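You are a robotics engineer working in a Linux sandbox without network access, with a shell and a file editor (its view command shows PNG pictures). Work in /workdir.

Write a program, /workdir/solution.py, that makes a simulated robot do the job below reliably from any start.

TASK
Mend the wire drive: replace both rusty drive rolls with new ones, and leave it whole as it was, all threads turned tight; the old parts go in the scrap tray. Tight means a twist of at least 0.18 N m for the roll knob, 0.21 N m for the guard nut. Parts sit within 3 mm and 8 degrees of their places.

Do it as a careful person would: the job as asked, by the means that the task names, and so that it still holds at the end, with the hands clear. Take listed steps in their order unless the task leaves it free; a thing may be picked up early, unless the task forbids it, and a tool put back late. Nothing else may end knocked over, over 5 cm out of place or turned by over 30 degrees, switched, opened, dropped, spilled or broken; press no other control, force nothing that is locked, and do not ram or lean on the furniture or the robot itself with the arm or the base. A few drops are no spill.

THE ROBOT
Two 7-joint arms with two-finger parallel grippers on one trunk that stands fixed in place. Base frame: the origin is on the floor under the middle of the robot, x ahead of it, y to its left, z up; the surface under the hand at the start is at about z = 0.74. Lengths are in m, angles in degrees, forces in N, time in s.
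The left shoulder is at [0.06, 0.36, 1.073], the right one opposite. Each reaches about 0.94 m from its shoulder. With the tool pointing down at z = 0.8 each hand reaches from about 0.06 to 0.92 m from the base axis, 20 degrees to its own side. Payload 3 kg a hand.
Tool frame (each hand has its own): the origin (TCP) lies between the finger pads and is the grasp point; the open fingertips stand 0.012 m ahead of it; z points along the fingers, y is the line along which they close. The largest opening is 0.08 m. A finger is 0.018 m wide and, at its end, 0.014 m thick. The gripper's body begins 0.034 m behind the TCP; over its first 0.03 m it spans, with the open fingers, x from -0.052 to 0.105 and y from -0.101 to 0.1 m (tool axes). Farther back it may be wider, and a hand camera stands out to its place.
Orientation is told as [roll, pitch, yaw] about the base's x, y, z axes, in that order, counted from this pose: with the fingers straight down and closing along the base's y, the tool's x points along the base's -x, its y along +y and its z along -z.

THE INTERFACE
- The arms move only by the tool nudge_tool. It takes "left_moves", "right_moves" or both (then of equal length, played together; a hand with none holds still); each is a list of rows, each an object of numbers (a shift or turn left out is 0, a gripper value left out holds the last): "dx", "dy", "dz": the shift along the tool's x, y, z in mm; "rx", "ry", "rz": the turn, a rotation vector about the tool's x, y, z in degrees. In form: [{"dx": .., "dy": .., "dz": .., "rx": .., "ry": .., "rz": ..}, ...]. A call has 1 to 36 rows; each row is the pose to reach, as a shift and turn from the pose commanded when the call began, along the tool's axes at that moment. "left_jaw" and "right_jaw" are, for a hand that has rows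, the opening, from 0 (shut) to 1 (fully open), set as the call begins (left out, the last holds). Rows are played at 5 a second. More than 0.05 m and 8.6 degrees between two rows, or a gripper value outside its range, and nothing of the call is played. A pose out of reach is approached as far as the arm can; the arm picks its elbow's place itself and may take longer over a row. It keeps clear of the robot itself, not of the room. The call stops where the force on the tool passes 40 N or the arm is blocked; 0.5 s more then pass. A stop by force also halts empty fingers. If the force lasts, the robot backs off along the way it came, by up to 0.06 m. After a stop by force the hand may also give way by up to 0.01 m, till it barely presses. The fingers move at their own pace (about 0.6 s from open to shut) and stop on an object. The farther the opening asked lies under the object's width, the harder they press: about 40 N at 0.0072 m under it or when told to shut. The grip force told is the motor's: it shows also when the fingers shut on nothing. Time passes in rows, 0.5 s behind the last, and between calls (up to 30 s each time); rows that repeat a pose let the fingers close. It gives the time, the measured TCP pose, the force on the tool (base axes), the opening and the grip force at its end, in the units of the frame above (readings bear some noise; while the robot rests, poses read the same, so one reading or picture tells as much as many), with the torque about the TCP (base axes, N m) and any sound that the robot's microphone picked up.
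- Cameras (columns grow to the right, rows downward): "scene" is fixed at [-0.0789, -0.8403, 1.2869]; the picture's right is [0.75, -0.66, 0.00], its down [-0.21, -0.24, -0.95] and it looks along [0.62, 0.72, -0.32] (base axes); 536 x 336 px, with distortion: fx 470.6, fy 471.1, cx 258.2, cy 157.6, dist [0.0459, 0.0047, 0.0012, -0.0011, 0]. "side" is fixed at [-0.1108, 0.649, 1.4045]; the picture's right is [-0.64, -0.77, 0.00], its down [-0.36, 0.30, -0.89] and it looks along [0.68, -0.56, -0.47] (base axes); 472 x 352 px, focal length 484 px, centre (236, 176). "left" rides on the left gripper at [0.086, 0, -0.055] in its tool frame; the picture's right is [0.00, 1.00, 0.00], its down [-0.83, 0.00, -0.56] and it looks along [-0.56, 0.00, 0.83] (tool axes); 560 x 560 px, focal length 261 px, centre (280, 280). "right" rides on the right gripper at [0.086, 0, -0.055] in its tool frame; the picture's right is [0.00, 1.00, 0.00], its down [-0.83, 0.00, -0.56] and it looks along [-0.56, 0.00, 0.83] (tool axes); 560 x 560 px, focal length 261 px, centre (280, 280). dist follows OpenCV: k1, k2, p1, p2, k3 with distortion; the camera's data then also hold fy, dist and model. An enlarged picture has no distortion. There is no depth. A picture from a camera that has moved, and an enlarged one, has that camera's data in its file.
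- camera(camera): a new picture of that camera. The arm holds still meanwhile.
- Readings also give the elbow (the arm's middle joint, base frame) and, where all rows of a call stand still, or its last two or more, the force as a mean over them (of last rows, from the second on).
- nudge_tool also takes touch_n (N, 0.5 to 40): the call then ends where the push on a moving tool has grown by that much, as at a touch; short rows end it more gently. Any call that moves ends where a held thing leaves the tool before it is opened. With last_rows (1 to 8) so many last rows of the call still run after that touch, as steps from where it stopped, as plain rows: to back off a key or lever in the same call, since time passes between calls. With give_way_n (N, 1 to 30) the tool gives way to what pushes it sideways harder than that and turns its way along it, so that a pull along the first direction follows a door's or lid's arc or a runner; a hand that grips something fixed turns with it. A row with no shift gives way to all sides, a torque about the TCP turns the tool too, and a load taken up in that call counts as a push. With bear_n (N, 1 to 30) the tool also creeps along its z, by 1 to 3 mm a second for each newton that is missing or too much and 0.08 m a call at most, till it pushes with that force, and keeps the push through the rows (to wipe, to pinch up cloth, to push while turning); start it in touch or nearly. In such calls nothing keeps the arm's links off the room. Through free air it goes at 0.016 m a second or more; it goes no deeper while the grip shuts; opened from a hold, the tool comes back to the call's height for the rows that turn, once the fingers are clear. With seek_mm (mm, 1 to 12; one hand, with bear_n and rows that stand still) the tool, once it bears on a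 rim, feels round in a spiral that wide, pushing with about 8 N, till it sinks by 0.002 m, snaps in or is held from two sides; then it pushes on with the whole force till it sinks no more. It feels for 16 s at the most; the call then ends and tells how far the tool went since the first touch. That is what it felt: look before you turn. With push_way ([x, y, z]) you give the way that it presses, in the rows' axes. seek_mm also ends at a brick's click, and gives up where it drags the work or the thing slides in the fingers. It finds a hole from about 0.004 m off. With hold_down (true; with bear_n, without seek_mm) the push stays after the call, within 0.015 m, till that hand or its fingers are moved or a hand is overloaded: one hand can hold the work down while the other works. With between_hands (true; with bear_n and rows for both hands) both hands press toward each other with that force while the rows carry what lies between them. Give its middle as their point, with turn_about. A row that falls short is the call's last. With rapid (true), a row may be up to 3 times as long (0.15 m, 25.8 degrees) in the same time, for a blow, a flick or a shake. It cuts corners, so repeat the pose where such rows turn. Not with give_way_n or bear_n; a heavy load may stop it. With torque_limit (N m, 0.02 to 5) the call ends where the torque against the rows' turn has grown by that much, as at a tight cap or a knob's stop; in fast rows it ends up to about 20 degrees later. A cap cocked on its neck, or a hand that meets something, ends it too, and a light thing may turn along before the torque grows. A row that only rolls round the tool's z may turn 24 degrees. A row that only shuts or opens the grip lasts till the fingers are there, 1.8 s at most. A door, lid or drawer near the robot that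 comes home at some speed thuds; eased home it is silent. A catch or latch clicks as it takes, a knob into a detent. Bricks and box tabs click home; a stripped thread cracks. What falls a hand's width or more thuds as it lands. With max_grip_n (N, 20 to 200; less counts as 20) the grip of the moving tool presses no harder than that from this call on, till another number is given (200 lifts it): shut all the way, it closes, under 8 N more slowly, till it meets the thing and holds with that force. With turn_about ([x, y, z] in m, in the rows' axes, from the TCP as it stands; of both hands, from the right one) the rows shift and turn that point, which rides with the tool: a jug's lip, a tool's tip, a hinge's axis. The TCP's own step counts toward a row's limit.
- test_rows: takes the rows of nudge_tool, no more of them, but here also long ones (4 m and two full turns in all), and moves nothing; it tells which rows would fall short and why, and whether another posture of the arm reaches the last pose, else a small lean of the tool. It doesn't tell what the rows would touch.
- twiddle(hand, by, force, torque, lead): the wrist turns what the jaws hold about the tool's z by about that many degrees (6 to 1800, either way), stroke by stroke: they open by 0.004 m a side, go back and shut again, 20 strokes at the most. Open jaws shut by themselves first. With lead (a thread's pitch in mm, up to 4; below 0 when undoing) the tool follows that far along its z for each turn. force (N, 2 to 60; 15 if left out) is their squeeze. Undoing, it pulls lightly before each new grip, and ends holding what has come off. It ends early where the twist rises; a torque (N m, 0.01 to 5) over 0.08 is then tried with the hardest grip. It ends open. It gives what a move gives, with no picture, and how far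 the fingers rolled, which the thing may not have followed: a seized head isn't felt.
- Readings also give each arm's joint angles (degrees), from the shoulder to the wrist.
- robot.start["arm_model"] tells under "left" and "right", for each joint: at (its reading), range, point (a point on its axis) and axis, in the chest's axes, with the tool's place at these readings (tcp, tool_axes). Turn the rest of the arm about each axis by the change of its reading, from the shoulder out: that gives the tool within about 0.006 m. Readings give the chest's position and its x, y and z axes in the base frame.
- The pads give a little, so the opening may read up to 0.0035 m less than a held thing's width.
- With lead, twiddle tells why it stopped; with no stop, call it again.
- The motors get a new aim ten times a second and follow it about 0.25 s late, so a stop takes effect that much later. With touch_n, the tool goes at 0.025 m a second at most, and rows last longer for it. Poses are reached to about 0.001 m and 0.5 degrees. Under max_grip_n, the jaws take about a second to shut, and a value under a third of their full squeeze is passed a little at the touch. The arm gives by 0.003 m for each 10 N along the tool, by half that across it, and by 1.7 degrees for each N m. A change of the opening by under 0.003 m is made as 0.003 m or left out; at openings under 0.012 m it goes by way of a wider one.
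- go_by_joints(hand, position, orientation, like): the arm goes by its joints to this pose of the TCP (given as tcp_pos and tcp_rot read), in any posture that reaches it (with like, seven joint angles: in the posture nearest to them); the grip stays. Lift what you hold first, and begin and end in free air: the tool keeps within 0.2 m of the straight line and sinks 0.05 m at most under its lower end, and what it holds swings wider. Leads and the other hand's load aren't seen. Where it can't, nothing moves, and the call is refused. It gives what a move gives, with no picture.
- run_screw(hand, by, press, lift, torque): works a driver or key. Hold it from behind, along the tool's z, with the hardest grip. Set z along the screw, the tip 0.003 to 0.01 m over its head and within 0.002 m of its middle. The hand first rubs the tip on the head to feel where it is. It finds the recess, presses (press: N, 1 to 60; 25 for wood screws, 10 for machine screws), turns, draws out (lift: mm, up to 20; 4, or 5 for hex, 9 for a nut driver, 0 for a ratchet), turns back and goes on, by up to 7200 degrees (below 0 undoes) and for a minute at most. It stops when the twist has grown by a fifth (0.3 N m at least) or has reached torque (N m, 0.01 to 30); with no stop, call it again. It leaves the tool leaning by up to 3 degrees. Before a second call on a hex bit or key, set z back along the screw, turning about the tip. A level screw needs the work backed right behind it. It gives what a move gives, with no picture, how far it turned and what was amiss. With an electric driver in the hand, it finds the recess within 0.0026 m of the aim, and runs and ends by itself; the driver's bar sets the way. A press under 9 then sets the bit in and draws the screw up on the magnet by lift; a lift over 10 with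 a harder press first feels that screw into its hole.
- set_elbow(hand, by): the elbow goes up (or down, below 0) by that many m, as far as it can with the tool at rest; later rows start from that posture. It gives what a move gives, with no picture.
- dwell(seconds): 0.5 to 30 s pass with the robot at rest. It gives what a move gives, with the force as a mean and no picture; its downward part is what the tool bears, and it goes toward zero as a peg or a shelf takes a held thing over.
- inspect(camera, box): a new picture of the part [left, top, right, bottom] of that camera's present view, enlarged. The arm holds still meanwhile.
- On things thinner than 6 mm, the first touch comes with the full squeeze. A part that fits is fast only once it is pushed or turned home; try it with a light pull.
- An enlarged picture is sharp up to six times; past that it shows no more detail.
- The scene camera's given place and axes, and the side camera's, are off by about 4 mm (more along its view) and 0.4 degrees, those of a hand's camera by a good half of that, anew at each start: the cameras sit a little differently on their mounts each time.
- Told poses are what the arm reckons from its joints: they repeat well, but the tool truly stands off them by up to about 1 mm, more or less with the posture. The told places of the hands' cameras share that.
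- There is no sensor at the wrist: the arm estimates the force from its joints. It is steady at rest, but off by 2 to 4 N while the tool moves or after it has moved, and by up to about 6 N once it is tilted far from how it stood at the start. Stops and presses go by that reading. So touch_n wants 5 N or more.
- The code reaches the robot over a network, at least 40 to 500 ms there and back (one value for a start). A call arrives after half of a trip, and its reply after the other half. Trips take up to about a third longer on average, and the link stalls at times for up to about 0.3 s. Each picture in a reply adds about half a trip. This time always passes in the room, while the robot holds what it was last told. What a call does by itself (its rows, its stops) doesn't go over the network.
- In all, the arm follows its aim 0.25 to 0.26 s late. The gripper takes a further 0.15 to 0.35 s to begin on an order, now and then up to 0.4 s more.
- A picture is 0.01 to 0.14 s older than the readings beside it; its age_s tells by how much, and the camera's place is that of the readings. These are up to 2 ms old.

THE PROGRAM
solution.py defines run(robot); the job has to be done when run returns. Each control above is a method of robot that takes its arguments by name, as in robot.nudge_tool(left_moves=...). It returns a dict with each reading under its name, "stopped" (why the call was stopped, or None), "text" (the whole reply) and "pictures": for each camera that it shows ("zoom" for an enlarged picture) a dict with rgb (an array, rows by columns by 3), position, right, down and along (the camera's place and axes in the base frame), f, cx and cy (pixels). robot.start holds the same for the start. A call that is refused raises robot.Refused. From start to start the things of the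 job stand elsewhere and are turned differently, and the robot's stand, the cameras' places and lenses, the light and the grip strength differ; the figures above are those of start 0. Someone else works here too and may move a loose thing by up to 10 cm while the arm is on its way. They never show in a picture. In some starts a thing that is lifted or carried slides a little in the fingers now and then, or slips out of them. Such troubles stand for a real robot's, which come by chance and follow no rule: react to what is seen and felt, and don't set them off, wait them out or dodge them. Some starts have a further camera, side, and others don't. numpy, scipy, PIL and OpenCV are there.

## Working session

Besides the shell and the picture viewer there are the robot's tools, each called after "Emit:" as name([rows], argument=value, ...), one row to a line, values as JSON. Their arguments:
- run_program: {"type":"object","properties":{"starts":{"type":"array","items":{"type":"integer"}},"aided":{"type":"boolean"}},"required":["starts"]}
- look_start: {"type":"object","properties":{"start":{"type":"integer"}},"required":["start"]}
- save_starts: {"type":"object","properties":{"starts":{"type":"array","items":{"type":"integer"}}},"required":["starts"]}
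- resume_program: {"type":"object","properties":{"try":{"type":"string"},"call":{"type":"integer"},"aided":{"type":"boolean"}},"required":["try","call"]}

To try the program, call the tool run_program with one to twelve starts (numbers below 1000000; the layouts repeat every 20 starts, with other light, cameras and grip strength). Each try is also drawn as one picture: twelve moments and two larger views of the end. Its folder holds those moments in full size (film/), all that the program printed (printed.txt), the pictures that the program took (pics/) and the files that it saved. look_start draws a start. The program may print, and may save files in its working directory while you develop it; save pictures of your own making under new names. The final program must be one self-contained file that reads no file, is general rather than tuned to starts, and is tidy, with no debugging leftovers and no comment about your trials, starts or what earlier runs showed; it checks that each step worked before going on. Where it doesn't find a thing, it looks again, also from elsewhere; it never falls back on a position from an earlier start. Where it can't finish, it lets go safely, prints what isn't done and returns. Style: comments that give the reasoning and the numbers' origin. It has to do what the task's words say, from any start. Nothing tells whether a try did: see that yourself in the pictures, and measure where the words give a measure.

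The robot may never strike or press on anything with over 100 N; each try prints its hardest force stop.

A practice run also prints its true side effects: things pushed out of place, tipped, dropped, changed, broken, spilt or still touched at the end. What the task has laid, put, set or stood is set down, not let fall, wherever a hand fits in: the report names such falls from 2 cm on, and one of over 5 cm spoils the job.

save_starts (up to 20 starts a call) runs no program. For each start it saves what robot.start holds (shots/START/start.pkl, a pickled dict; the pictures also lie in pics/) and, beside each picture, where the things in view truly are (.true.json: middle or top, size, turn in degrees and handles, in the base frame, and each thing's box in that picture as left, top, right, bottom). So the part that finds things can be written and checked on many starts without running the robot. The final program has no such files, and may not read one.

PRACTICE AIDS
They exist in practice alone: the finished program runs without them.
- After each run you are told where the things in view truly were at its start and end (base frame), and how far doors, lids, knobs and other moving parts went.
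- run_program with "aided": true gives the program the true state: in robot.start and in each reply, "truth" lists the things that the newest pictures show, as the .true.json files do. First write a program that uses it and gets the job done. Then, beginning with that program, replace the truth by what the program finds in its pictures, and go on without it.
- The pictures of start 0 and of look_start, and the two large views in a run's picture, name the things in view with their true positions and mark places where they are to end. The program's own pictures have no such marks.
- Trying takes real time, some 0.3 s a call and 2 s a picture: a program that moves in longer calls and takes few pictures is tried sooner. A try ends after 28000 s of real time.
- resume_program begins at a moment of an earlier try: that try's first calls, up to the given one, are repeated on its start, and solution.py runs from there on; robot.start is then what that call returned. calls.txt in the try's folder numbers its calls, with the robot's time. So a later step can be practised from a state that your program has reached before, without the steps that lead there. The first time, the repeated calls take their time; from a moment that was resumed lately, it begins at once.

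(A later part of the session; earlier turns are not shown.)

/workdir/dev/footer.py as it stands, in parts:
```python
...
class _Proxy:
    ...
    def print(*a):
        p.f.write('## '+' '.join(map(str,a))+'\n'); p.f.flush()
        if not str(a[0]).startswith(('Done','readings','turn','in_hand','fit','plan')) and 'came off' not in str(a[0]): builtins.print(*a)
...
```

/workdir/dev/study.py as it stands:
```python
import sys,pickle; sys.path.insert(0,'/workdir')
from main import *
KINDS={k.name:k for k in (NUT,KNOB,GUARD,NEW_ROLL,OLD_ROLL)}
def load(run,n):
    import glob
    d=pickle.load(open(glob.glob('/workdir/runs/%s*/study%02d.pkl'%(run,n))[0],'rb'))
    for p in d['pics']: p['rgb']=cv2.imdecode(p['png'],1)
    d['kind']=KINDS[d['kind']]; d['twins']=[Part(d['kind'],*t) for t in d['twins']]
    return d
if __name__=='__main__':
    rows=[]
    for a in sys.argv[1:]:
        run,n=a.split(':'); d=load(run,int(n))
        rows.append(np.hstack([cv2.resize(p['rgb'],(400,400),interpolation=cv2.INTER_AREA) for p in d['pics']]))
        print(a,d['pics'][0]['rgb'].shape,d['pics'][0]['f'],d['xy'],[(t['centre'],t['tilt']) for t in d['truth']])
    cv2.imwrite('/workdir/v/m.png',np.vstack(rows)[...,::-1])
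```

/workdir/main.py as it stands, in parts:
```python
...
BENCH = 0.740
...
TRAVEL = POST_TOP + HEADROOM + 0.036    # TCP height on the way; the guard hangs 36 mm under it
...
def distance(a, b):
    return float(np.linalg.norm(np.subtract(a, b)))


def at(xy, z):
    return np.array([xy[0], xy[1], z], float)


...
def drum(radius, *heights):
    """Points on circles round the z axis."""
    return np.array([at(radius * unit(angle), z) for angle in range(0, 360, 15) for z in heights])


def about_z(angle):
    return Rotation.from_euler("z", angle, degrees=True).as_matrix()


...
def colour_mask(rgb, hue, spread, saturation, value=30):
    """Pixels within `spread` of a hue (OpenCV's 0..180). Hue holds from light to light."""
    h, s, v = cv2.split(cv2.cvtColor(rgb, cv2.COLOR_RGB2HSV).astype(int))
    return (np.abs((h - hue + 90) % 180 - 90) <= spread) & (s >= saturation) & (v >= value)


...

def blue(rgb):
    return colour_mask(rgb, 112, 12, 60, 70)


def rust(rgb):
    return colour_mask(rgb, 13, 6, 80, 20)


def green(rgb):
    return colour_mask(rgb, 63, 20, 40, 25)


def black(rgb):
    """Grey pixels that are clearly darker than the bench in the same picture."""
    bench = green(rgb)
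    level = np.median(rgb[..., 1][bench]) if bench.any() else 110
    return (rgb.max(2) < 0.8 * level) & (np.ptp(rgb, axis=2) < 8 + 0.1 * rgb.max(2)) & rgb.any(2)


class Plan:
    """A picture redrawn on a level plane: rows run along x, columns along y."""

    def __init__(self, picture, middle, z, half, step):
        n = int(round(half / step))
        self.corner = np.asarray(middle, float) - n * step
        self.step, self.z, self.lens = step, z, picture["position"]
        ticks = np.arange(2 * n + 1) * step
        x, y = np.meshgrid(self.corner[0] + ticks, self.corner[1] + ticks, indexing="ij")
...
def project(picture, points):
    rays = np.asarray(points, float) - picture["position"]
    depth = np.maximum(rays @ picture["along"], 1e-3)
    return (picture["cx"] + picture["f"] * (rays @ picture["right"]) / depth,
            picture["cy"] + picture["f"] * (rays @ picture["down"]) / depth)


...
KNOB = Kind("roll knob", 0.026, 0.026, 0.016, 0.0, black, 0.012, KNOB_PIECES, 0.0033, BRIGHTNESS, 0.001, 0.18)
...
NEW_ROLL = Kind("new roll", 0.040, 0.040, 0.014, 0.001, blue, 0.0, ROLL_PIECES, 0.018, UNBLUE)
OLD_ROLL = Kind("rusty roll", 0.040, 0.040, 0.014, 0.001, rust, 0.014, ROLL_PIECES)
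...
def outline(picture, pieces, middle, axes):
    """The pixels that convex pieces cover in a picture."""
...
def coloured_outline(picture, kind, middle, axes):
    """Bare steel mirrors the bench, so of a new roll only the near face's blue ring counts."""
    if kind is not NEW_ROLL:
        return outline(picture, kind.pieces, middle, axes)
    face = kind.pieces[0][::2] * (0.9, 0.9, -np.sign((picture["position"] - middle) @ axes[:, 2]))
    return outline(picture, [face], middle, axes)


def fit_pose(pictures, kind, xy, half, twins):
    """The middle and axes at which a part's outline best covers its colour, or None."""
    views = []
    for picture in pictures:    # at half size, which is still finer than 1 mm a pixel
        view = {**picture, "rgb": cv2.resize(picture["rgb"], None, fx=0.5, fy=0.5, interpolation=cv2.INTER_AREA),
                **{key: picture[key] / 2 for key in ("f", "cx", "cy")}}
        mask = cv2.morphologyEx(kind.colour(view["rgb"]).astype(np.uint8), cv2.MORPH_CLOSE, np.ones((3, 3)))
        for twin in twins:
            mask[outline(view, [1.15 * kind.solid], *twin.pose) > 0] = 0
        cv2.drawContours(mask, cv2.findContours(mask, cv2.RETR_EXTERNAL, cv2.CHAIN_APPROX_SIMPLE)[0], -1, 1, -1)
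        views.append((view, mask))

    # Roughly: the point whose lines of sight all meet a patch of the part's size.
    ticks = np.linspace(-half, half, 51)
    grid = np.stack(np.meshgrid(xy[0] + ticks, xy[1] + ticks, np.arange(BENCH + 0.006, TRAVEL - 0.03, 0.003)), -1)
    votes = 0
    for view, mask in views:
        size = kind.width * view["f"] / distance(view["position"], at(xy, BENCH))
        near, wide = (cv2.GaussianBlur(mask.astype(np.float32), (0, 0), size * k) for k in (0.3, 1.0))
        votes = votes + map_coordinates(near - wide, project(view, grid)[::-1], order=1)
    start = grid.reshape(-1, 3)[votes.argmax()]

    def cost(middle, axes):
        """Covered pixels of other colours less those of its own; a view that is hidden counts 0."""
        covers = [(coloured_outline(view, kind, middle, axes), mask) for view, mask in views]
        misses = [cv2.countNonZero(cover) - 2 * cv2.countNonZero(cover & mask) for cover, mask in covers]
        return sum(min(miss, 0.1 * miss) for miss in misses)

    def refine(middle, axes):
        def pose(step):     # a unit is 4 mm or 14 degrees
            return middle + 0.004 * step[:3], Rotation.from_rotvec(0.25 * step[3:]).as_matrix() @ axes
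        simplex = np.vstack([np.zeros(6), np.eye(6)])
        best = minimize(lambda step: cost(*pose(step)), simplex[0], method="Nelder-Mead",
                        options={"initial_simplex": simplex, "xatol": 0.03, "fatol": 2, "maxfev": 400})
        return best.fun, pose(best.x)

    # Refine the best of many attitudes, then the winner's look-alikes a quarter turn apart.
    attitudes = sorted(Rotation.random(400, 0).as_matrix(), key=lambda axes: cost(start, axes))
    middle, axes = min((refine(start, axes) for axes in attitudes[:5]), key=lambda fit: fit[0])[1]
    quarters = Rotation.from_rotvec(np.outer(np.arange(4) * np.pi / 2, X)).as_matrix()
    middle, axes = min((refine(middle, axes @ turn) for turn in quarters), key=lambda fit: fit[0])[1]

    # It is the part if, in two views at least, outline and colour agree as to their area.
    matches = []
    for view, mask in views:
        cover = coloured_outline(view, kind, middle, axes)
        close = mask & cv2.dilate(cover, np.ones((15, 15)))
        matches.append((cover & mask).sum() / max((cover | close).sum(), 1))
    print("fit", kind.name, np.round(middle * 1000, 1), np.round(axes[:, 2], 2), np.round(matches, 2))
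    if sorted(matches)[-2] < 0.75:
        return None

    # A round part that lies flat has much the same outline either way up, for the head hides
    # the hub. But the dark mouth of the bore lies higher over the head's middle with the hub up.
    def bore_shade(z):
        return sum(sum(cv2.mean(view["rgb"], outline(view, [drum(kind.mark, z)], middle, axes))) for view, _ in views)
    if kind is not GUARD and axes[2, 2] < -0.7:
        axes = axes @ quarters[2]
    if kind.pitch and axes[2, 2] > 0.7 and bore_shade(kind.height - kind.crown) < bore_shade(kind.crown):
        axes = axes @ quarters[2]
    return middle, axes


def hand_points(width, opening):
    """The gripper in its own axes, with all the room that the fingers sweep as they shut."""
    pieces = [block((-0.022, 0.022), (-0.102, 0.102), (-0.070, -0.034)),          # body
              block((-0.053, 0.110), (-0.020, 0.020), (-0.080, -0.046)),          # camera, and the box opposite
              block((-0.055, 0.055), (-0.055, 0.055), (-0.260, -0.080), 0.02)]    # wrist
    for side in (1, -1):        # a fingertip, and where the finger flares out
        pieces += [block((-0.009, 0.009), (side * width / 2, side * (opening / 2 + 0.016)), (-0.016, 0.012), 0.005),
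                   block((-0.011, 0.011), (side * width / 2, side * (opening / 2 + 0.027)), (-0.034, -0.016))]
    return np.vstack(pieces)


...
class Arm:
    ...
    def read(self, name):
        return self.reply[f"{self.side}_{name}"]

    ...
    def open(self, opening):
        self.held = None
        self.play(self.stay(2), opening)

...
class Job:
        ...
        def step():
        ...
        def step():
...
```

View /workdir/v/m.png

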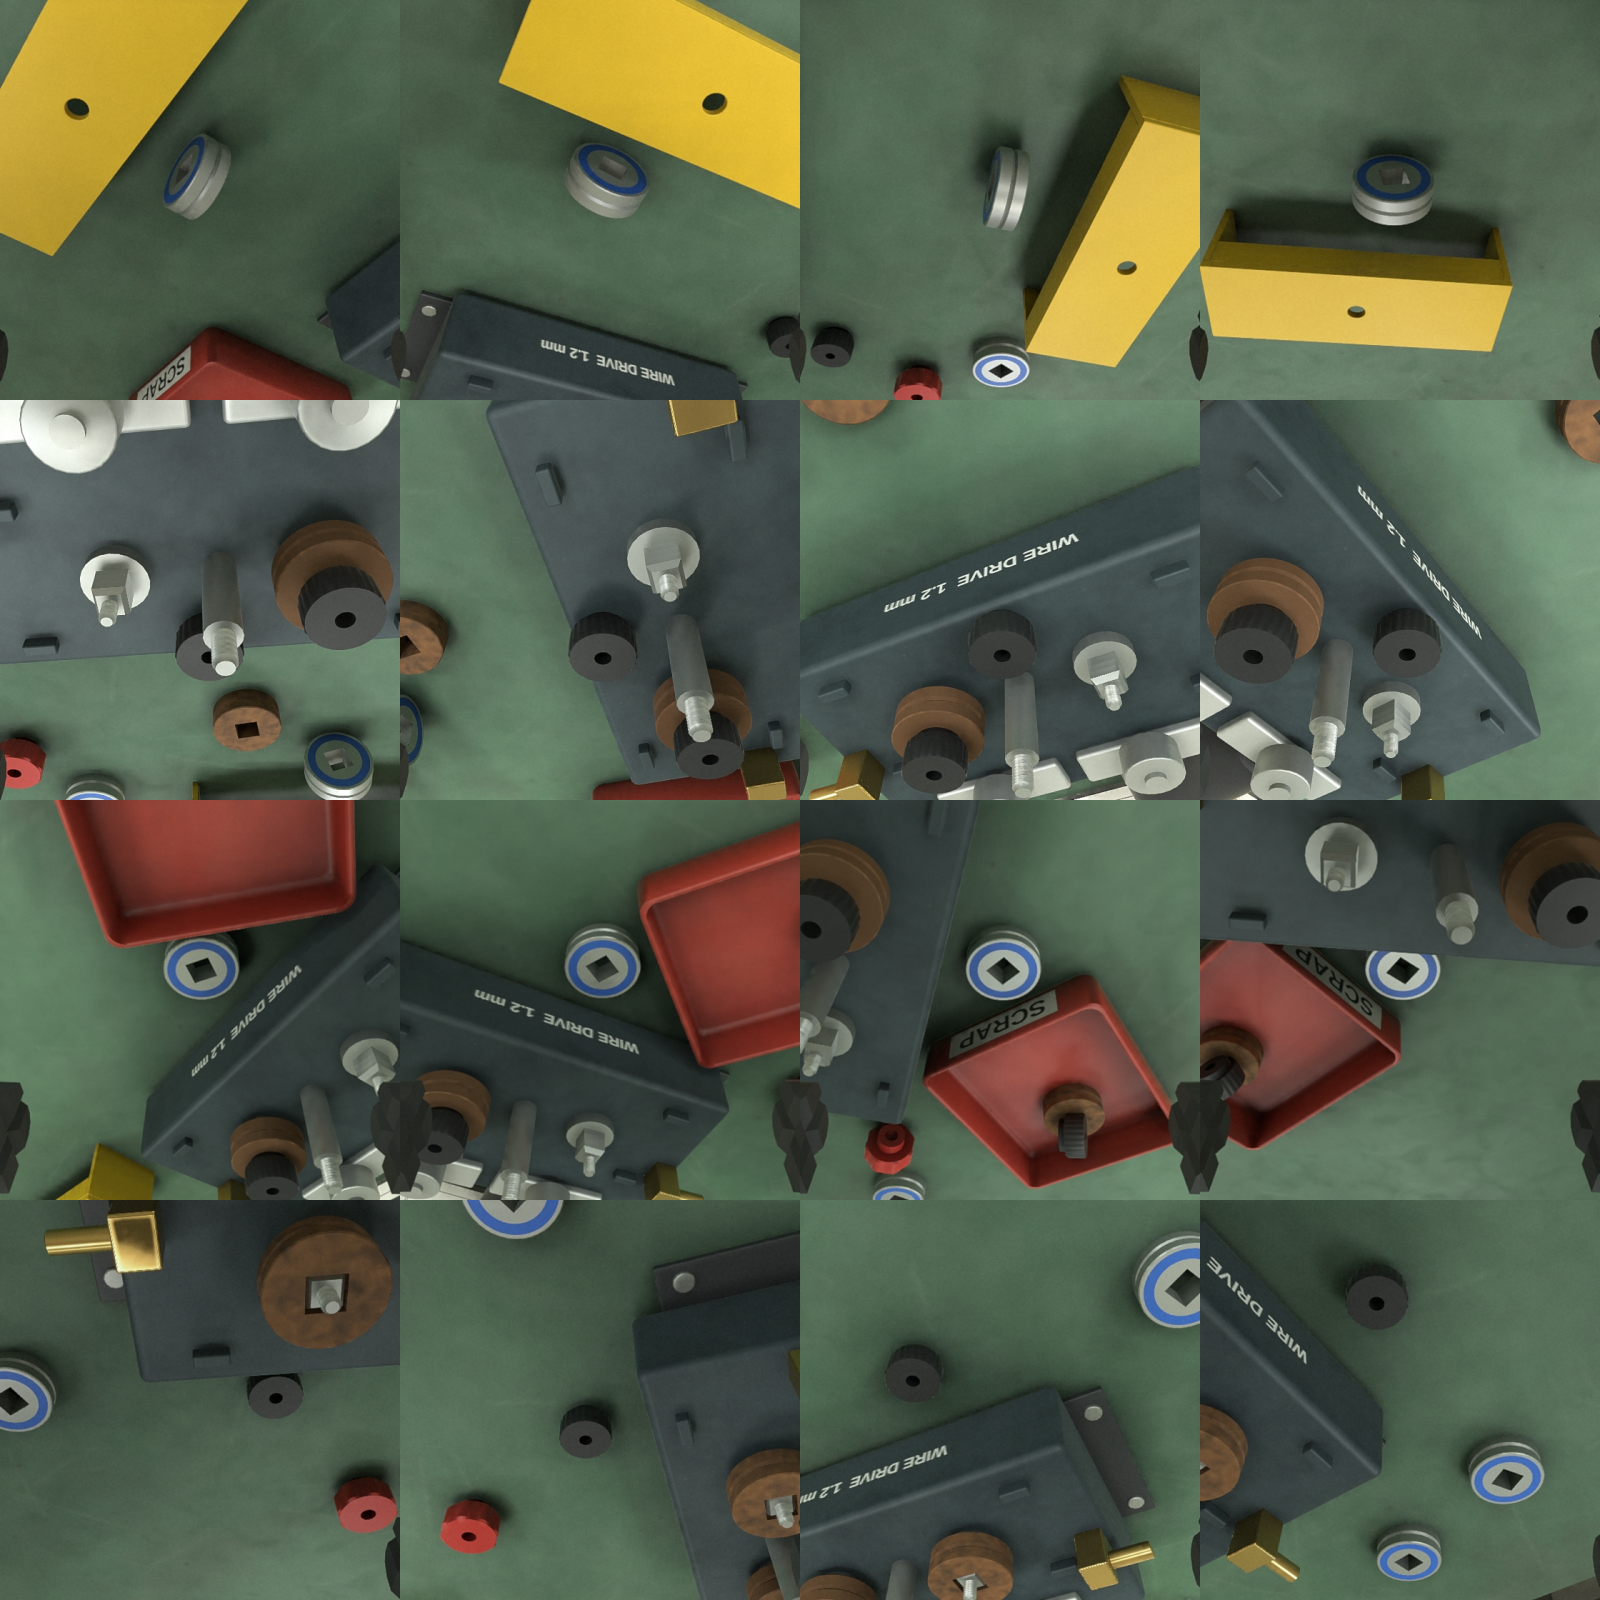

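```bash
cd /workdir && sed -i "s#'/workdir/runs/%s\*/study#'/workdir/runs/%s/study#" dev/study.py && cat > dev/t_col.py <<'E'
from study import *
import glob
def ratio(px):
    px=px.astype(float)+2
    return np.log(px[:,0]/px[:,1]),np.log(px[:,2]/px[:,1]),px[:,1]
def st(px):
    if len(px)<50: return '-'
    a,b,g=ratio(px); q=lambda v:'%5.2f %5.2f %5.2f'%tuple(np.percentile(v,[5,50,95]))
    return 'rg[%s] bg[%s] g[%3.0f %3.0f]'%(q(a),q(b),*np.percentile(g,[5,95]))
for run in sorted(glob.glob('/workdir/runs/026*')):
    run=run.split('/')[-1]; k=0
    for f in sorted(glob.glob('/workdir/runs/%s/study*.pkl'%run)):
        n=int(f[-6:-4]); d=load(run,n)
        if d['kind'] is not KNOB: continue
        for t in d['truth']:
            if distance(t['centre'][:2],d['xy'])<0.05 and t['tilt']==0 and k<1:
                k+=1
                for p in d['pics'][1:3]:
                    rgb=cv2.GaussianBlur(p['rgb'],(0,0),1.5)
                    m=outline(p,[KNOB.pieces[0]*.85],np.array(t['centre'])+.002*Z,np.eye(3))>0
                    h=colour_mask(rgb,97,12,30,25)
                    g=green(rgb)
                    print(run,n,'knob',st(rgb[m])); print('      housing     ',st(rgb[h])); print('      bench       ',st(rgb[g]))
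E
cd dev && python t_col.py
```

```text
026_start0 15 knob rg[-0.13 -0.03 -0.02] bg[-0.11 -0.05 -0.03] g[ 29  67]
      housing      rg[-0.23 -0.18 -0.15] bg[-0.03 -0.01  0.00] g[ 62  93]
      bench        rg[-0.28 -0.26 -0.23] bg[-0.24 -0.23 -0.20] g[ 81 130]
026_start0 15 knob rg[-0.14 -0.03 -0.01] bg[-0.13 -0.04 -0.03] g[ 23  71]
      housing      rg[-0.25 -0.16 -0.13] bg[-0.03 -0.01  0.02] g[ 52  86]
      bench        rg[-0.26 -0.24 -0.19] bg[-0.26 -0.21 -0.18] g[ 54 121]
026_start1 18 knob rg[-0.11 -0.02  0.00] bg[-0.15 -0.07 -0.04] g[ 21  50]
      housing      rg[-0.23 -0.19 -0.13] bg[-0.04 -0.02  0.00] g[ 47  75]
      bench        rg[-0.27 -0.24 -0.17] bg[-0.27 -0.25 -0.05] g[ 53 124]
026_start1 18 knob rg[-0.24 -0.02  0.00] bg[-0.29 -0.06 -0.04] g[ 13  58]
      housing      rg[-0.16 -0.14 -0.12] bg[-0.02 -0.02  0.00] g[ 46  67]
      bench        rg[-0.23 -0.21 -0.17] bg[-0.24 -0.22 -0.08] g[ 57 118]
026_start4 2 knob rg[-0.04 -0.02  0.00] bg[-0.12 -0.05 -0.03] g[ 24 154]
      housing      rg[-0.17 -0.14 -0.12] bg[-0.02  0.00  0.02] g[ 54  84]
      bench        rg[-0.25 -0.22 -0.18] bg[-0.31 -0.21 -0.15] g[ 39 127]
026_start4 2 knob rg[-0.06 -0.03  0.00] bg[-0.11 -0.07 -0.04] g[ 24  48]
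      housing      rg[-0.23 -0.17 -0.14] bg[-0.02  0.00  0.02] g[ 43  68]
      bench        rg[-0.27 -0.24 -0.19] bg[-0.25 -0.21 -0.05] g[ 45  90]
026_start6 9 knob rg[-0.07  0.05  0.05] bg[-0.12 -0.07 -0.05] g[ 19  43]
      housing      rg[-0.18 -0.17 -0.15] bg[-0.03 -0.03 -0.02] g[ 36  43]
      bench        rg[-0.22 -0.19 -0.16] bg[-0.28 -0.25 -0.22] g[ 45  95]
026_start6 9 knob rg[-0.10  0.04  0.06] bg[-0.17 -0.04 -0.04] g[ 19  52]
      housing      -
      bench        rg[-0.20 -0.17 -0.14] bg[-0.30 -0.23 -0.21] g[ 56  95]
026_start7 10 knob rg[-0.21 -0.03 -0.02] bg[-0.18 -0.05 -0.03] g[ 20  65]
      housing      rg[-0.27 -0.17 -0.13] bg[-0.03 -0.01  0.00] g[ 42  76]
      bench        rg[-0.27 -0.24 -0.22] bg[-0.24 -0.22 -0.20] g[ 67 120]
026_start7 10 knob rg[-0.15 -0.04 -0.02] bg[-0.10 -0.06 -0.04] g[ 26  55]
      housing      rg[-0.25 -0.18 -0.15] bg[-0.04 -0.02  0.02] g[ 53  95]
      bench        rg[-0.29 -0.26 -0.19] bg[-0.26 -0.24 -0.07] g[ 61 117]
```

```bash
cd /workdir && cat > dev/t_fit.py <<'E'
from study import *
import main,glob,time
from multiprocessing import Pool
out=[]
main.print=lambda *a:out.append(a)
def one(f):
    run=f.split('/')[-2]; n=int(f[-6:-4]); d=load(run,n); kind=d['kind']
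    if sys.argv[1]!='all' and sys.argv[1] not in kind.name.replace(' ','_'): return None
    tr=[t for t in d['truth'] if all(distance(t['centre'][:2],w.xy)>0.012 for w in d['twins']) and np.abs(np.array(t['centre'][:2])-d['xy']).max()<d['half']+.03]
    out.clear(); r=fit_pose(d['pics'],kind,d['xy'],d['half'],d['twins']); o=out[-1][2:] if out else ''
    inside=tr and np.abs(np.array(tr[0]['centre'][:2])-d['xy']).max()<d['half']-kind.width/2
    s='%s:%d %s '%(run,n,kind.name)
    if r is None: return ('MISS' if inside else 'none'),s+str([(t['centre'],t['tilt']) for t in tr])+str(o)
    if not tr: return 'FALSE',s+str(o)
    t=tr[0]; c=r[0]+r[1][:,2]*(kind.crown-kind.height/2); e=distance(c,t['centre'])*1000
    tilt=np.degrees(np.arccos(r[1][2,2])); tt=t['tilt']
    if kind in(NEW_ROLL,OLD_ROLL): tilt,tt=min(tilt,180-tilt),min(tt,180-tt)
    return ('ok' if e<3.5 and abs(tilt-tt)<12 else 'BAD'),s+'err %.1f tilt %.0f/%.0f '%(e,tilt,tt)+str(o)
if __name__=='__main__':
    fs=sorted(glob.glob('/workdir/runs/%s*/study*.pkl'%(sys.argv[2] if len(sys.argv)>2 else '')))
    with Pool(2) as p: res=[r for r in p.map(one,fs,4) if r]
    from collections import Counter
    print(Counter(r[0] for r in res))
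    for r in res:
        if r[0] not in('ok','none') or len(sys.argv)>3: print(r[0],' '.join(r[1].replace('array','').split()))
E
python - <<'E'
s=open('/workdir/main.py').read()
a=s.index('def blue(rgb)'); b=s.index('def rust(rgb)')
s=s[:a]+'''def blue(rgb):
    """The ring on a new roll. Hue won't do here: in shade the bench's glow turns it green."""
    r, g, b = cv2.split(rgb.astype(int))
    return (b > 1.35 * r + 8) & (b > 1.1 * g + 4)


'''+s[b:]
a=s.index('def black(rgb)'); b=s.index('class Plan')
s=s[:a]+'''def black(rgb):
    """Dark grey without a tint. The bench in the same picture shows the colour cast: against it
    a knob has 24 % more red and 18 % more blue, the housing 6 % and 25 %, a shadow neither."""
    bench, smooth = green(rgb), cv2.GaussianBlur(rgb.astype(np.float32), (0, 0), 1.0) + 2
    r, g, b = cv2.split(smooth / (np.median(smooth[bench], axis=0) if bench.any() else np.array([80, 100, 80])))
    return (np.abs(r / g - 1.25) < 0.10) & (np.abs(b / g - 1.18) < 0.12) & (g < 0.85) & rgb.any(2)


'''+s[b:]
open('/workdir/main.py','w').write(s)
E
cd dev && time python t_fit.py knob && time python t_fit.py new
```

```text
Counter({'none': 60, 'BAD': 6, 'MISS': 2})
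BAD 026_start0:15 roll knob err 5.4 tilt 93/0 (([618.6, 101.9, 752.8]), ([ 0.43, -0.9 , -0.05]), ([0.73, 0.84, 0.83, 0.77]))
BAD 026_start0:16 roll knob err 4.0 tilt 91/0 (([685.4, 1.4, 801.2]), ([ 0.26, -0.96, -0.02]), ([0.47, 0.87, 0.83, 0.76]))
BAD 026_start1:18 roll knob err 4.8 tilt 102/0 (([596.8, -39.3, 752.2]), ([-0.41, -0.89, -0.2 ]), ([0.76, 0.83, 0.79, 0.33]))
MISS 026_start15:13 roll knob [([0.515, 0.005, 0.77], 80)](([513.9, 5.9, 769. ]), ([-0.9 , -0.43, -0.09]), ([0.54, 0.65, 0.35, 0.64]))
MISS 026_start4:11 roll knob [([0.358, 0.006, 0.753], 90)](([357. , 1.7, 752.9]), ([-0.25, -0.95, 0.17]), ([0.43, 0.79, 0.57, 0.71]))
BAD 026_start6:9 roll knob err 4.1 tilt 93/0 (([473.9, 28.6, 751.8]), ([ 0.46, -0.89, -0.06]), ([0.77, 0.83, 0.82, 0.77]))
BAD 026_start7:10 roll knob err 4.7 tilt 129/0 (([685. , -7.6, 751. ]), ([ 0.34, 0.7 , -0.63]), ([0.77, 0.85, 0.83, 0.76]))
BAD 026_start7:12 roll knob err 5.7 tilt 132/0 (([685.7, -6.7, 751.4]), ([-0.69, -0.27, -0.67]), ([0.79, 0.84, 0.75, 0.87]))
Counter({'ok': 32, 'none': 3})
real	0m19.361s
user	0m37.261s
sys	0m0.464s

real	0m9.375s
user	0m17.734s
sys	0m0.322s
```

```bash
cd /workdir/dev && cat > mask.py <<'E'
from study import *
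rows=[]
for a in sys.argv[1:]:
    run,n=a.split(':'); d=load(run,int(n)); kind=d['kind']
    t=min(d['truth'],key=lambda t:distance(t['centre'][:2],d['xy'])); row=[]
    r=fit_pose(d['pics'],kind,d['xy'],d['half'],d['twins'])
    for p in d['pics']:
        rgb=np.clip(p['rgb']*1.7,0,255).astype(np.uint8); m=kind.colour(p['rgb']).astype(np.uint8)
        u,v=map(int,project(p,np.array(t['centre']))); R=int(kind.length*1.2*p['f']/distance(p['position'],t['centre']))
        def crop(i): return cv2.resize(cv2.getRectSubPix(i,(2*R,2*R),(u,v)),(200,200))
        mm=np.dstack([m*200]*3).astype(np.uint8)
        if r: cv2.drawContours(mm,cv2.findContours(coloured_outline(p,kind,*r),cv2.RETR_EXTERNAL,cv2.CHAIN_APPROX_SIMPLE)[0],-1,(255,0,0),1)
        row+=[crop(rgb),crop(mm)]
    rows.append(np.hstack(row))
cv2.imwrite('/workdir/v/m.png',np.vstack(rows)[...,::-1])
E
python mask.py 026_start0:15 026_start0:16 026_start15:13 026_start4:11 026_start7:10
```

```text
fit roll knob [618.6 101.9 752.8] [ 0.43 -0.9  -0.05] [0.73 0.84 0.83 0.77]
fit roll knob [685.4   1.4 801.2] [ 0.26 -0.96 -0.02] [0.47 0.87 0.83 0.76]
fit roll knob [513.9   5.9 769. ] [-0.9  -0.43 -0.09] [0.54 0.65 0.35 0.64]
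fit roll knob [357.    1.7 752.9] [-0.25 -0.95  0.17] [0.43 0.79 0.57 0.71]
fit roll knob [685.   -7.6 751. ] [ 0.34  0.7  -0.63] [0.77 0.85 0.83 0.76]
```

View /workdir/v/m.png

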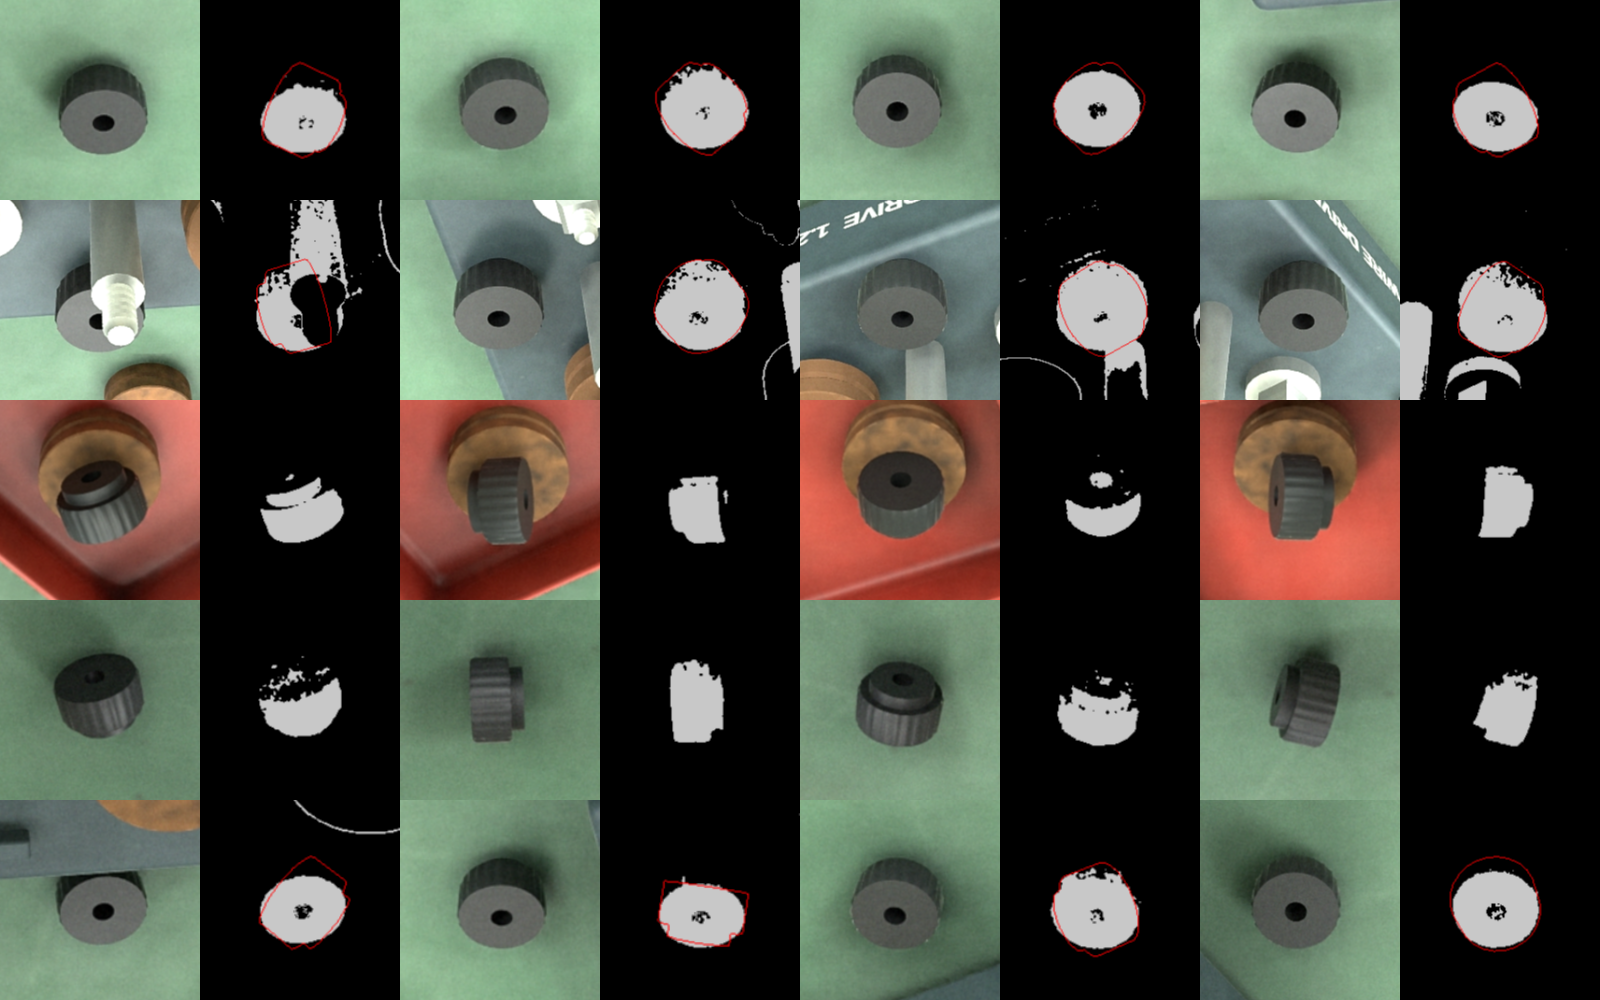

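```bash
cd /workdir && python - <<'E'
s=open('/workdir/main.py').read()
s=s.replace('''    return (np.abs(r / g - 1.25) < 0.10) & (np.abs(b / g - 1.18) < 0.12) & (g < 0.85) & rgb.any(2)
''','''    # The knob's dim sides take on some of the tint of what it lies on.
    slack = np.interp(g, (0.25, 0.45), (0.22, 0.10))
    return (r / g > 1.25 - slack) & (r / g < 1.25 + 2 * slack) & (np.abs(b / g - 1.18) < slack) & (g < 0.85) & rgb.any(2)
''')
open('/workdir/main.py','w').write(s)
E
cd dev && python t_fit.py knob 026 v | grep -v "^none.*\[\]" | cut -c1-200; python mask.py 026_start0:15 026_start0:16 026_start15:13 026_start4:11 026_start7:10 >/dev/null
```

```text
Counter({'none': 58, 'BAD': 6, 'FALSE': 2, 'ok': 2})
BAD 026_start0:15 roll knob err 4.2 tilt 92/0 (([619. , 101.9, 751.6]), ([ 0.45, -0.89, -0.03]), ([0.88, 0.91, 0.9 , 0.85]))
BAD 026_start0:16 roll knob err 3.6 tilt 93/0 (([685.4, 1.7, 800.3]), ([ 0.15, -0.99, -0.05]), ([0.52, 0.92, 0.82, 0.81]))
BAD 026_start1:18 roll knob err 4.0 tilt 101/0 (([597.6, -38.9, 750.9]), ([ 0.77, -0.61, -0.2 ]), ([0.86, 0.9 , 0.89, 0.38]))
FALSE 026_start1:20 roll knob (([600.5, -38.7, 747.8]), ([-0.72, 0.37, 0.59]), ([0. , 0.93, 0.93, 0. ]))
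ok 026_start15:13 roll knob err 1.5 tilt 89/80 (([513.1, 4.9, 768.8]), ([-0.9 , -0.44, 0.01]), ([0.75, 0.88, 0.89, 0.8 ]))
ok 026_start4:11 roll knob err 1.3 tilt 85/90 (([357.2, 3. , 752.5]), ([-0.32, -0.94, 0.08]), ([0.84, 0.87, 0.86, 0.83]))
BAD 026_start6:9 roll knob err 2.9 tilt 98/0 (([473.9, 28.7, 750.4]), ([ 0.41, -0.9 , -0.14]), ([0.88, 0.91, 0.92, 0.82]))
BAD 026_start7:10 roll knob err 2.6 tilt 109/0 (([685. , -7.3, 749.5]), ([ 0.8 , 0.5 , -0.33]), ([0.81, 0.88, 0.91, 0.88]))
BAD 026_start7:12 roll knob err 2.9 tilt 42/0 (([685. , -7. , 751.4]), ([ 0.49, -0.45, -0.75]), ([0.93, 0.86, 0.9 , 0.92]))
FALSE 026_start7:18 roll knob (([608.3, 311.6, 853.7]), ([0.31, 0.92, 0.22]), ([0. , 0. , 0.77, 0.75]))
none 026_start7:19 roll knob [([0.684, -0.007, 0.748], 0)](([ 664.1, -129.9, 881.1]), ([-0.86, 0.41, 0.29]), ([0. , 0. , 0.69, 0. ]))
```

View /workdir/v/m.png

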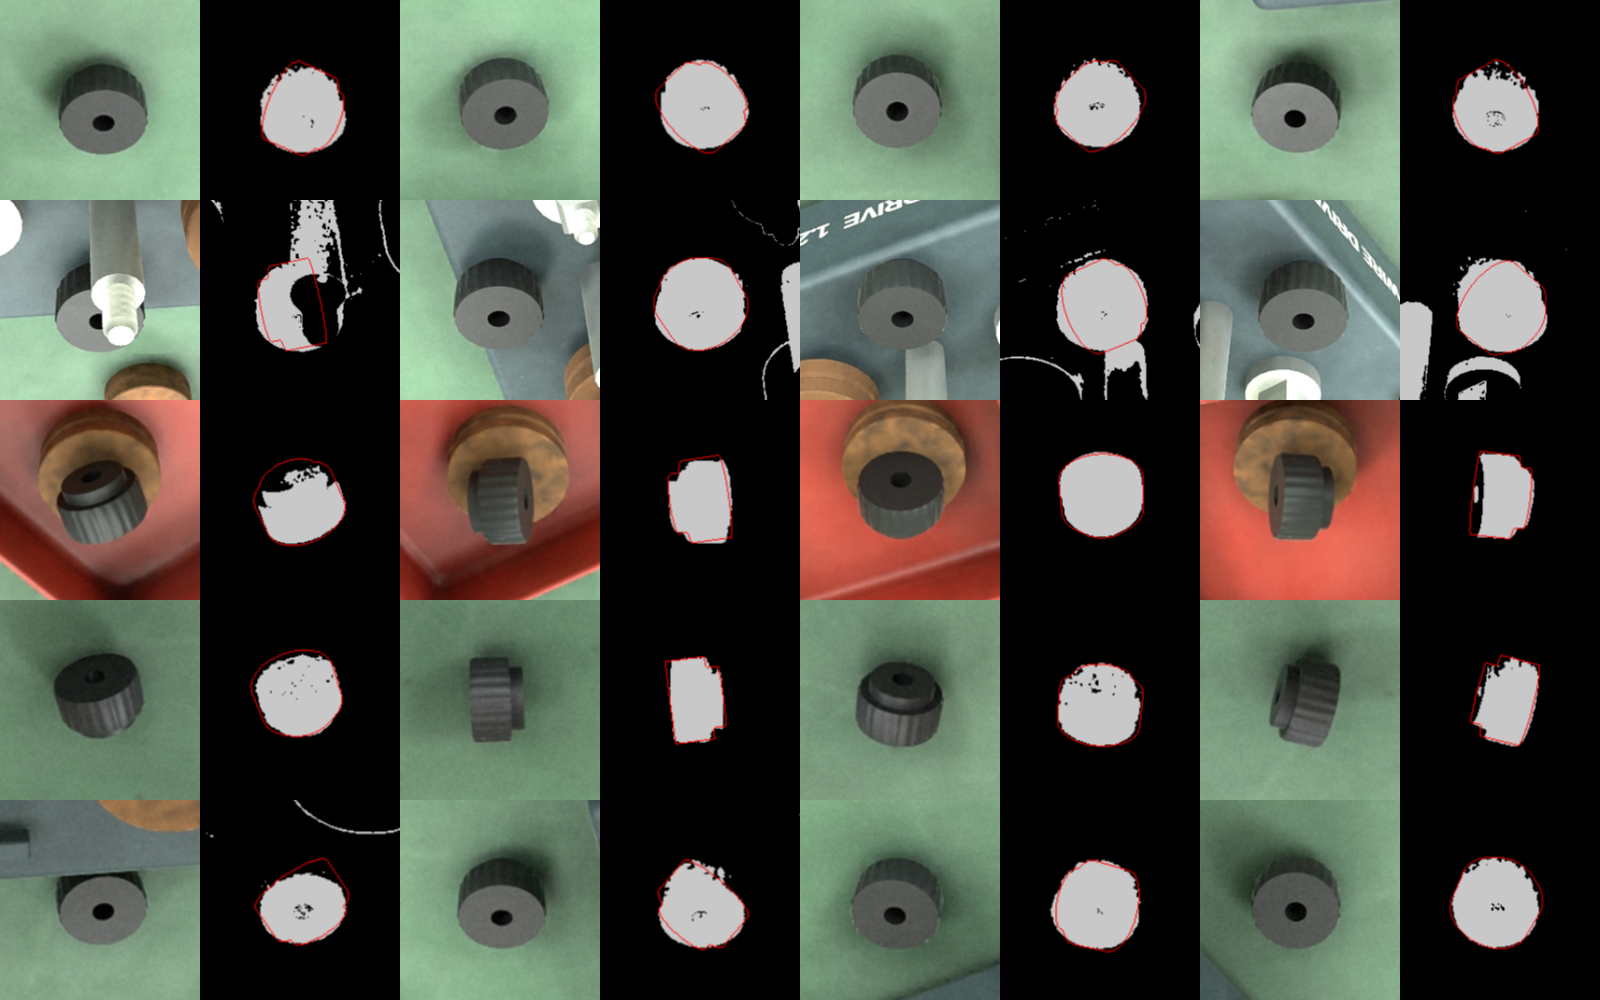

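```bash
cd /workdir && python - <<'E'
s=open('/workdir/main.py').read()
a=s.index('def fit_pose('); b=s.index('def hand_points')
s=s[:a]+'''def fit_pose(pictures, kind, xy, half, twins):
    """The middle and axes at which a part's outline best covers its colour, or None."""
    views = []
    for picture in pictures:    # at half size, which is still finer than 1 mm a pixel
        rgb = cv2.resize(picture["rgb"], None, fx=0.5, fy=0.5, interpolation=cv2.INTER_AREA)
        view = {**picture, "rgb": rgb, "shade": cv2.GaussianBlur(rgb.mean(2), (0, 0), 1.0) + 2,
                **{key: picture[key] / 2 for key in ("f", "cx", "cy")}}
        mask = cv2.morphologyEx(kind.colour(rgb).astype(np.uint8), cv2.MORPH_CLOSE, np.ones((3, 3)))
        for twin in twins:
            mask[outline(view, [1.15 * kind.solid], *twin.pose) > 0] = 0
        cv2.drawContours(mask, cv2.findContours(mask, cv2.RETR_EXTERNAL, cv2.CHAIN_APPROX_SIMPLE)[0], -1, 1, -1)
        views.append((view, mask))

    # Roughly: the point whose lines of sight all meet a patch of the part's size.
    ticks = np.linspace(-half, half, 51)
    grid = np.stack(np.meshgrid(xy[0] + ticks, xy[1] + ticks, np.arange(BENCH + 0.006, TRAVEL - 0.03, 0.003)), -1)
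    votes = 0
    for view, mask in views:
        size = kind.width * view["f"] / distance(view["position"], at(xy, BENCH))
        near, wide = (cv2.GaussianBlur(mask.astype(np.float32), (0, 0), size * k) for k in (0.3, 1.0))
        votes = votes + map_coordinates(near - wide, project(view, grid)[::-1], order=1)
    start = grid.reshape(-1, 3)[votes.argmax()]

    rings = np.array([drum(k * kind.mark, 0.0) for k in (0.6, 1.5)])

    def bore(view, middle, axes):
        """How much darker than the near face its bore is. The outline of a squat nut or knob
        is much the same however it lies; the bore tells more."""
        if not kind.pitch:
            return 0.0
        face = kind.crown - kind.height * ((view["position"] - middle) @ axes[:, 2] < 0)
        columns, rows = project(view, middle + (rings + face * Z) @ axes.T)
        inner, outer = map_coordinates(view["shade"], (rows - 0.5, columns - 0.5), order=1, mode="nearest").mean(1)
        return max(1 - inner / outer, 0.0)

    def cost(middle, axes):
        """Covered pixels of other colours less those of its own; a hidden view counts little."""
        total = 0.0
        for view, mask in views:
            cover = coloured_outline(view, kind, middle, axes)
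            miss = cv2.countNonZero(cover) - cv2.countNonZero(cover & mask) * (2 + 0.5 * bore(view, middle, axes))
            total += min(miss, 0.1 * miss)
        return total

    def refine(middle, axes):
        def pose(step):     # a unit is 4 mm or 14 degrees
            return middle + 0.004 * step[:3], Rotation.from_rotvec(0.25 * step[3:]).as_matrix() @ axes
        simplex = np.vstack([np.zeros(6), np.eye(6)])
        best = minimize(lambda step: cost(*pose(step)), simplex[0], method="Nelder-Mead",
                        options={"initial_simplex": simplex, "xatol": 0.03, "fatol": 2, "maxfev": 400})
        return best.fun, pose(best.x)

    # Refine the best of many attitudes. Then try the winner's look-alikes: those a quarter
    # turn apart, and the part flat on either face.
    attitudes = sorted(Rotation.random(400, 0).as_matrix(), key=lambda axes: cost(start, axes))
    middle, axes = min((refine(start, axes) for axes in attitudes[:5]), key=lambda fit: fit[0])[1]
    quarters = Rotation.from_rotvec(np.outer(np.arange(4) * np.pi / 2, X)).as_matrix()
    level = about_z(np.degrees(np.arctan2(axes[1, 0], axes[0, 0])))
    alikes = [*(axes @ quarters), *(level @ quarters[::2])]
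    middle, axes = min((refine(middle, alike) for alike in alikes), key=lambda fit: fit[0])[1]

    # It is the part if, in two views at least, outline and colour agree as to their area.
    matches = []
    for view, mask in views:
        cover = coloured_outline(view, kind, middle, axes)
        close = mask & cv2.dilate(cover, np.ones((15, 15)))
        matches.append((cover & mask).sum() / max((cover | close).sum(), 1))
    print("fit", kind.name, np.round(middle * 1000, 1), np.round(axes[:, 2], 2), np.round(matches, 2), np.round([bore(v, middle, axes) for v, _ in views], 2))
    if sorted(matches)[-2] < 0.72 or np.abs(middle[:2] - xy).max() > half:
        return None
    return middle, axes @ quarters[2] if kind in (NEW_ROLL, OLD_ROLL) and axes[2, 2] < 0 else axes


'''+s[b:]
open('/workdir/main.py','w').write(s)
E
cd dev && python t_fit.py knob 026 v | grep -v "^none.*\[\]" | cut -c1-200; time python t_fit.py nut 026; python t_fit.py roll 026 | grep -v knob;  python t_fit.py guard 026 | grep -v nut
```

```text
Counter({'none': 61, 'ok': 7})
ok 026_start0:15 roll knob err 1.4 tilt 7/0 (([618.6, 102.5, 751.3]), ([-0.02, 0.12, 0.99]), ([0.84, 0.85, 0.82, 0.79]), ([0.76, 0.73, 0.8 , 0.8 ]))
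ok 026_start0:16 roll knob err 1.0 tilt 5/0 (([685.1, 1.6, 800.8]), ([-0.08, 0.03, 1. ]), ([0.48, 0.96, 0.88, 0.89]), ([0.46, 0.81, 0.7 , 0.76]))
ok 026_start1:18 roll knob err 0.8 tilt 7/0 (([597.3, -38.9, 750.4]), ([-0.02, 0.11, 0.99]), ([0.85, 0.85, 0.81, 0.32]), ([0.77, 0.66, 0.81, 0.54]))
ok 026_start15:13 roll knob err 1.1 tilt 86/80 (([513.1, 4.9, 769.3]), ([-0.9 , -0.42, 0.07]), ([0.76, 0.88, 0.88, 0.78]), ([0.4 , 0.14, 0.48, 0.14]))
ok 026_start4:11 roll knob err 1.3 tilt 85/90 (([356.8, 3. , 752.8]), ([-0.33, -0.94, 0.09]), ([0.84, 0.87, 0.86, 0.84]), ([0.25, 0. , 0.45, 0.15]))
ok 026_start6:9 roll knob err 0.6 tilt 2/0 (([473.4, 30. , 749.8]), ([-0.03, -0.03, 1. ]), ([0.81, 0.85, 0.86, 0.74]), ([0.75, 0.74, 0.81, 0.79]))
ok 026_start7:10 roll knob err 1.8 tilt 7/0 (([685.3, -7.4, 749.1]), ([-0.12, -0.04, 0.99]), ([0.7 , 0.8 , 0.86, 0.88]), ([0.82, 0.75, 0.71, 0.76]))
none 026_start7:12 roll knob [([0.684, -0.007, 0.748], 0)](([685.7, -7.3, 751.2]), ([-0.03, 0.09, 1. ]), ([0.89, 0.88, 0.84, 0.93]), ([0.72, 0.62, 0.75, 0.84]))
none 026_start7:19 roll knob [([0.684, -0.007, 0.748], 0)](([ 665.8, -126.8, 875.6]), ([-0.75, 0.58, 0.32]), ([0. , 0. , 0.68, 0. ]), ([0. , 0. , 0.51, 0.04]))
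Counter({'ok': 27, 'BAD': 8, 'none': 5})
BAD 026_start4:25 guard nut err 2.2 tilt 19/0 (([612.9, 89.9, 752.2]), ([-0.3 , -0.1 , 0.95]), ([0.89, 0.83, 0.11, 0.12]), ([0.79, 0.65, 0. , 0. ]))
BAD 026_start4:26 guard nut err 2.0 tilt 18/0 (([612.5, 89.9, 752.1]), ([-0.29, -0.1 , 0.95]), ([0.88, 0.84, 0.11, 0.12]), ([0.8 , 0.63, 0. , 0. ]))
BAD 026_start4:27 guard nut err 2.4 tilt 21/0 (([612.8, 90.2, 752.1]), ([-0.32, -0.16, 0.93]), ([0.85, 0.79, 0.06, 0.07]), ([0.77, 0.64, 0. , 0. ]))
BAD 026_start4:28 guard nut err 2.9 tilt 25/0 (([613.3, 90.4, 752.4]), ([-0.37, -0.19, 0.91]), ([0.85, 0.78, 0.05, 0.05]), ([0.74, 0.59, 0. , 0. ]))
BAD 026_start4:29 guard nut err 4.4 tilt 43/0 (([614. , 90.6, 752.5]), ([-0.61, -0.3 , 0.73]), ([0.78, 0.73, 0.01, 0.01]), ([0.58, 0.59, 0.01, 0. ]))
BAD 026_start4:30 guard nut err 6.1 tilt 60/0 (([614.3, 91.6, 753.6]), ([-0.73, -0.46, 0.5 ]), ([0.73, 0.77, 0. , 0. ]), ([0.53, 0.45, 0. , 0. ]))
BAD 026_start4:31 guard nut err 6.8 tilt 61/0 (([614.9, 91.7, 753.8]), ([-0.72, -0.49, 0.49]), ([0.75, 0.75, 0. , 0. ]), ([0.5, 0.6, 0. , 0. ]))
BAD 026_start4:32 guard nut err 7.1 tilt 59/0 (([615.5, 91.8, 753.1]), ([-0.75, -0.41, 0.52]), ([0.74, 0.73, 0. , 0. ]), ([0.54, 0.54, 0. , 0. ]))
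Counter({'none': 79, 'ok': 47, 'FALSE': 1})
FALSE 026_start4:19 rusty roll (([ 713. , -231.3, 836.7]), ([ 0.07, -0.74, 0.67]), ([0. , 0.73, 0.47, 0.88]), ([0., 0., 0., 0.]))
Counter({'ok': 67, 'none': 8, 'BAD': 8})
real	0m21.255s
user	0m41.141s
sys	0m0.354s
```

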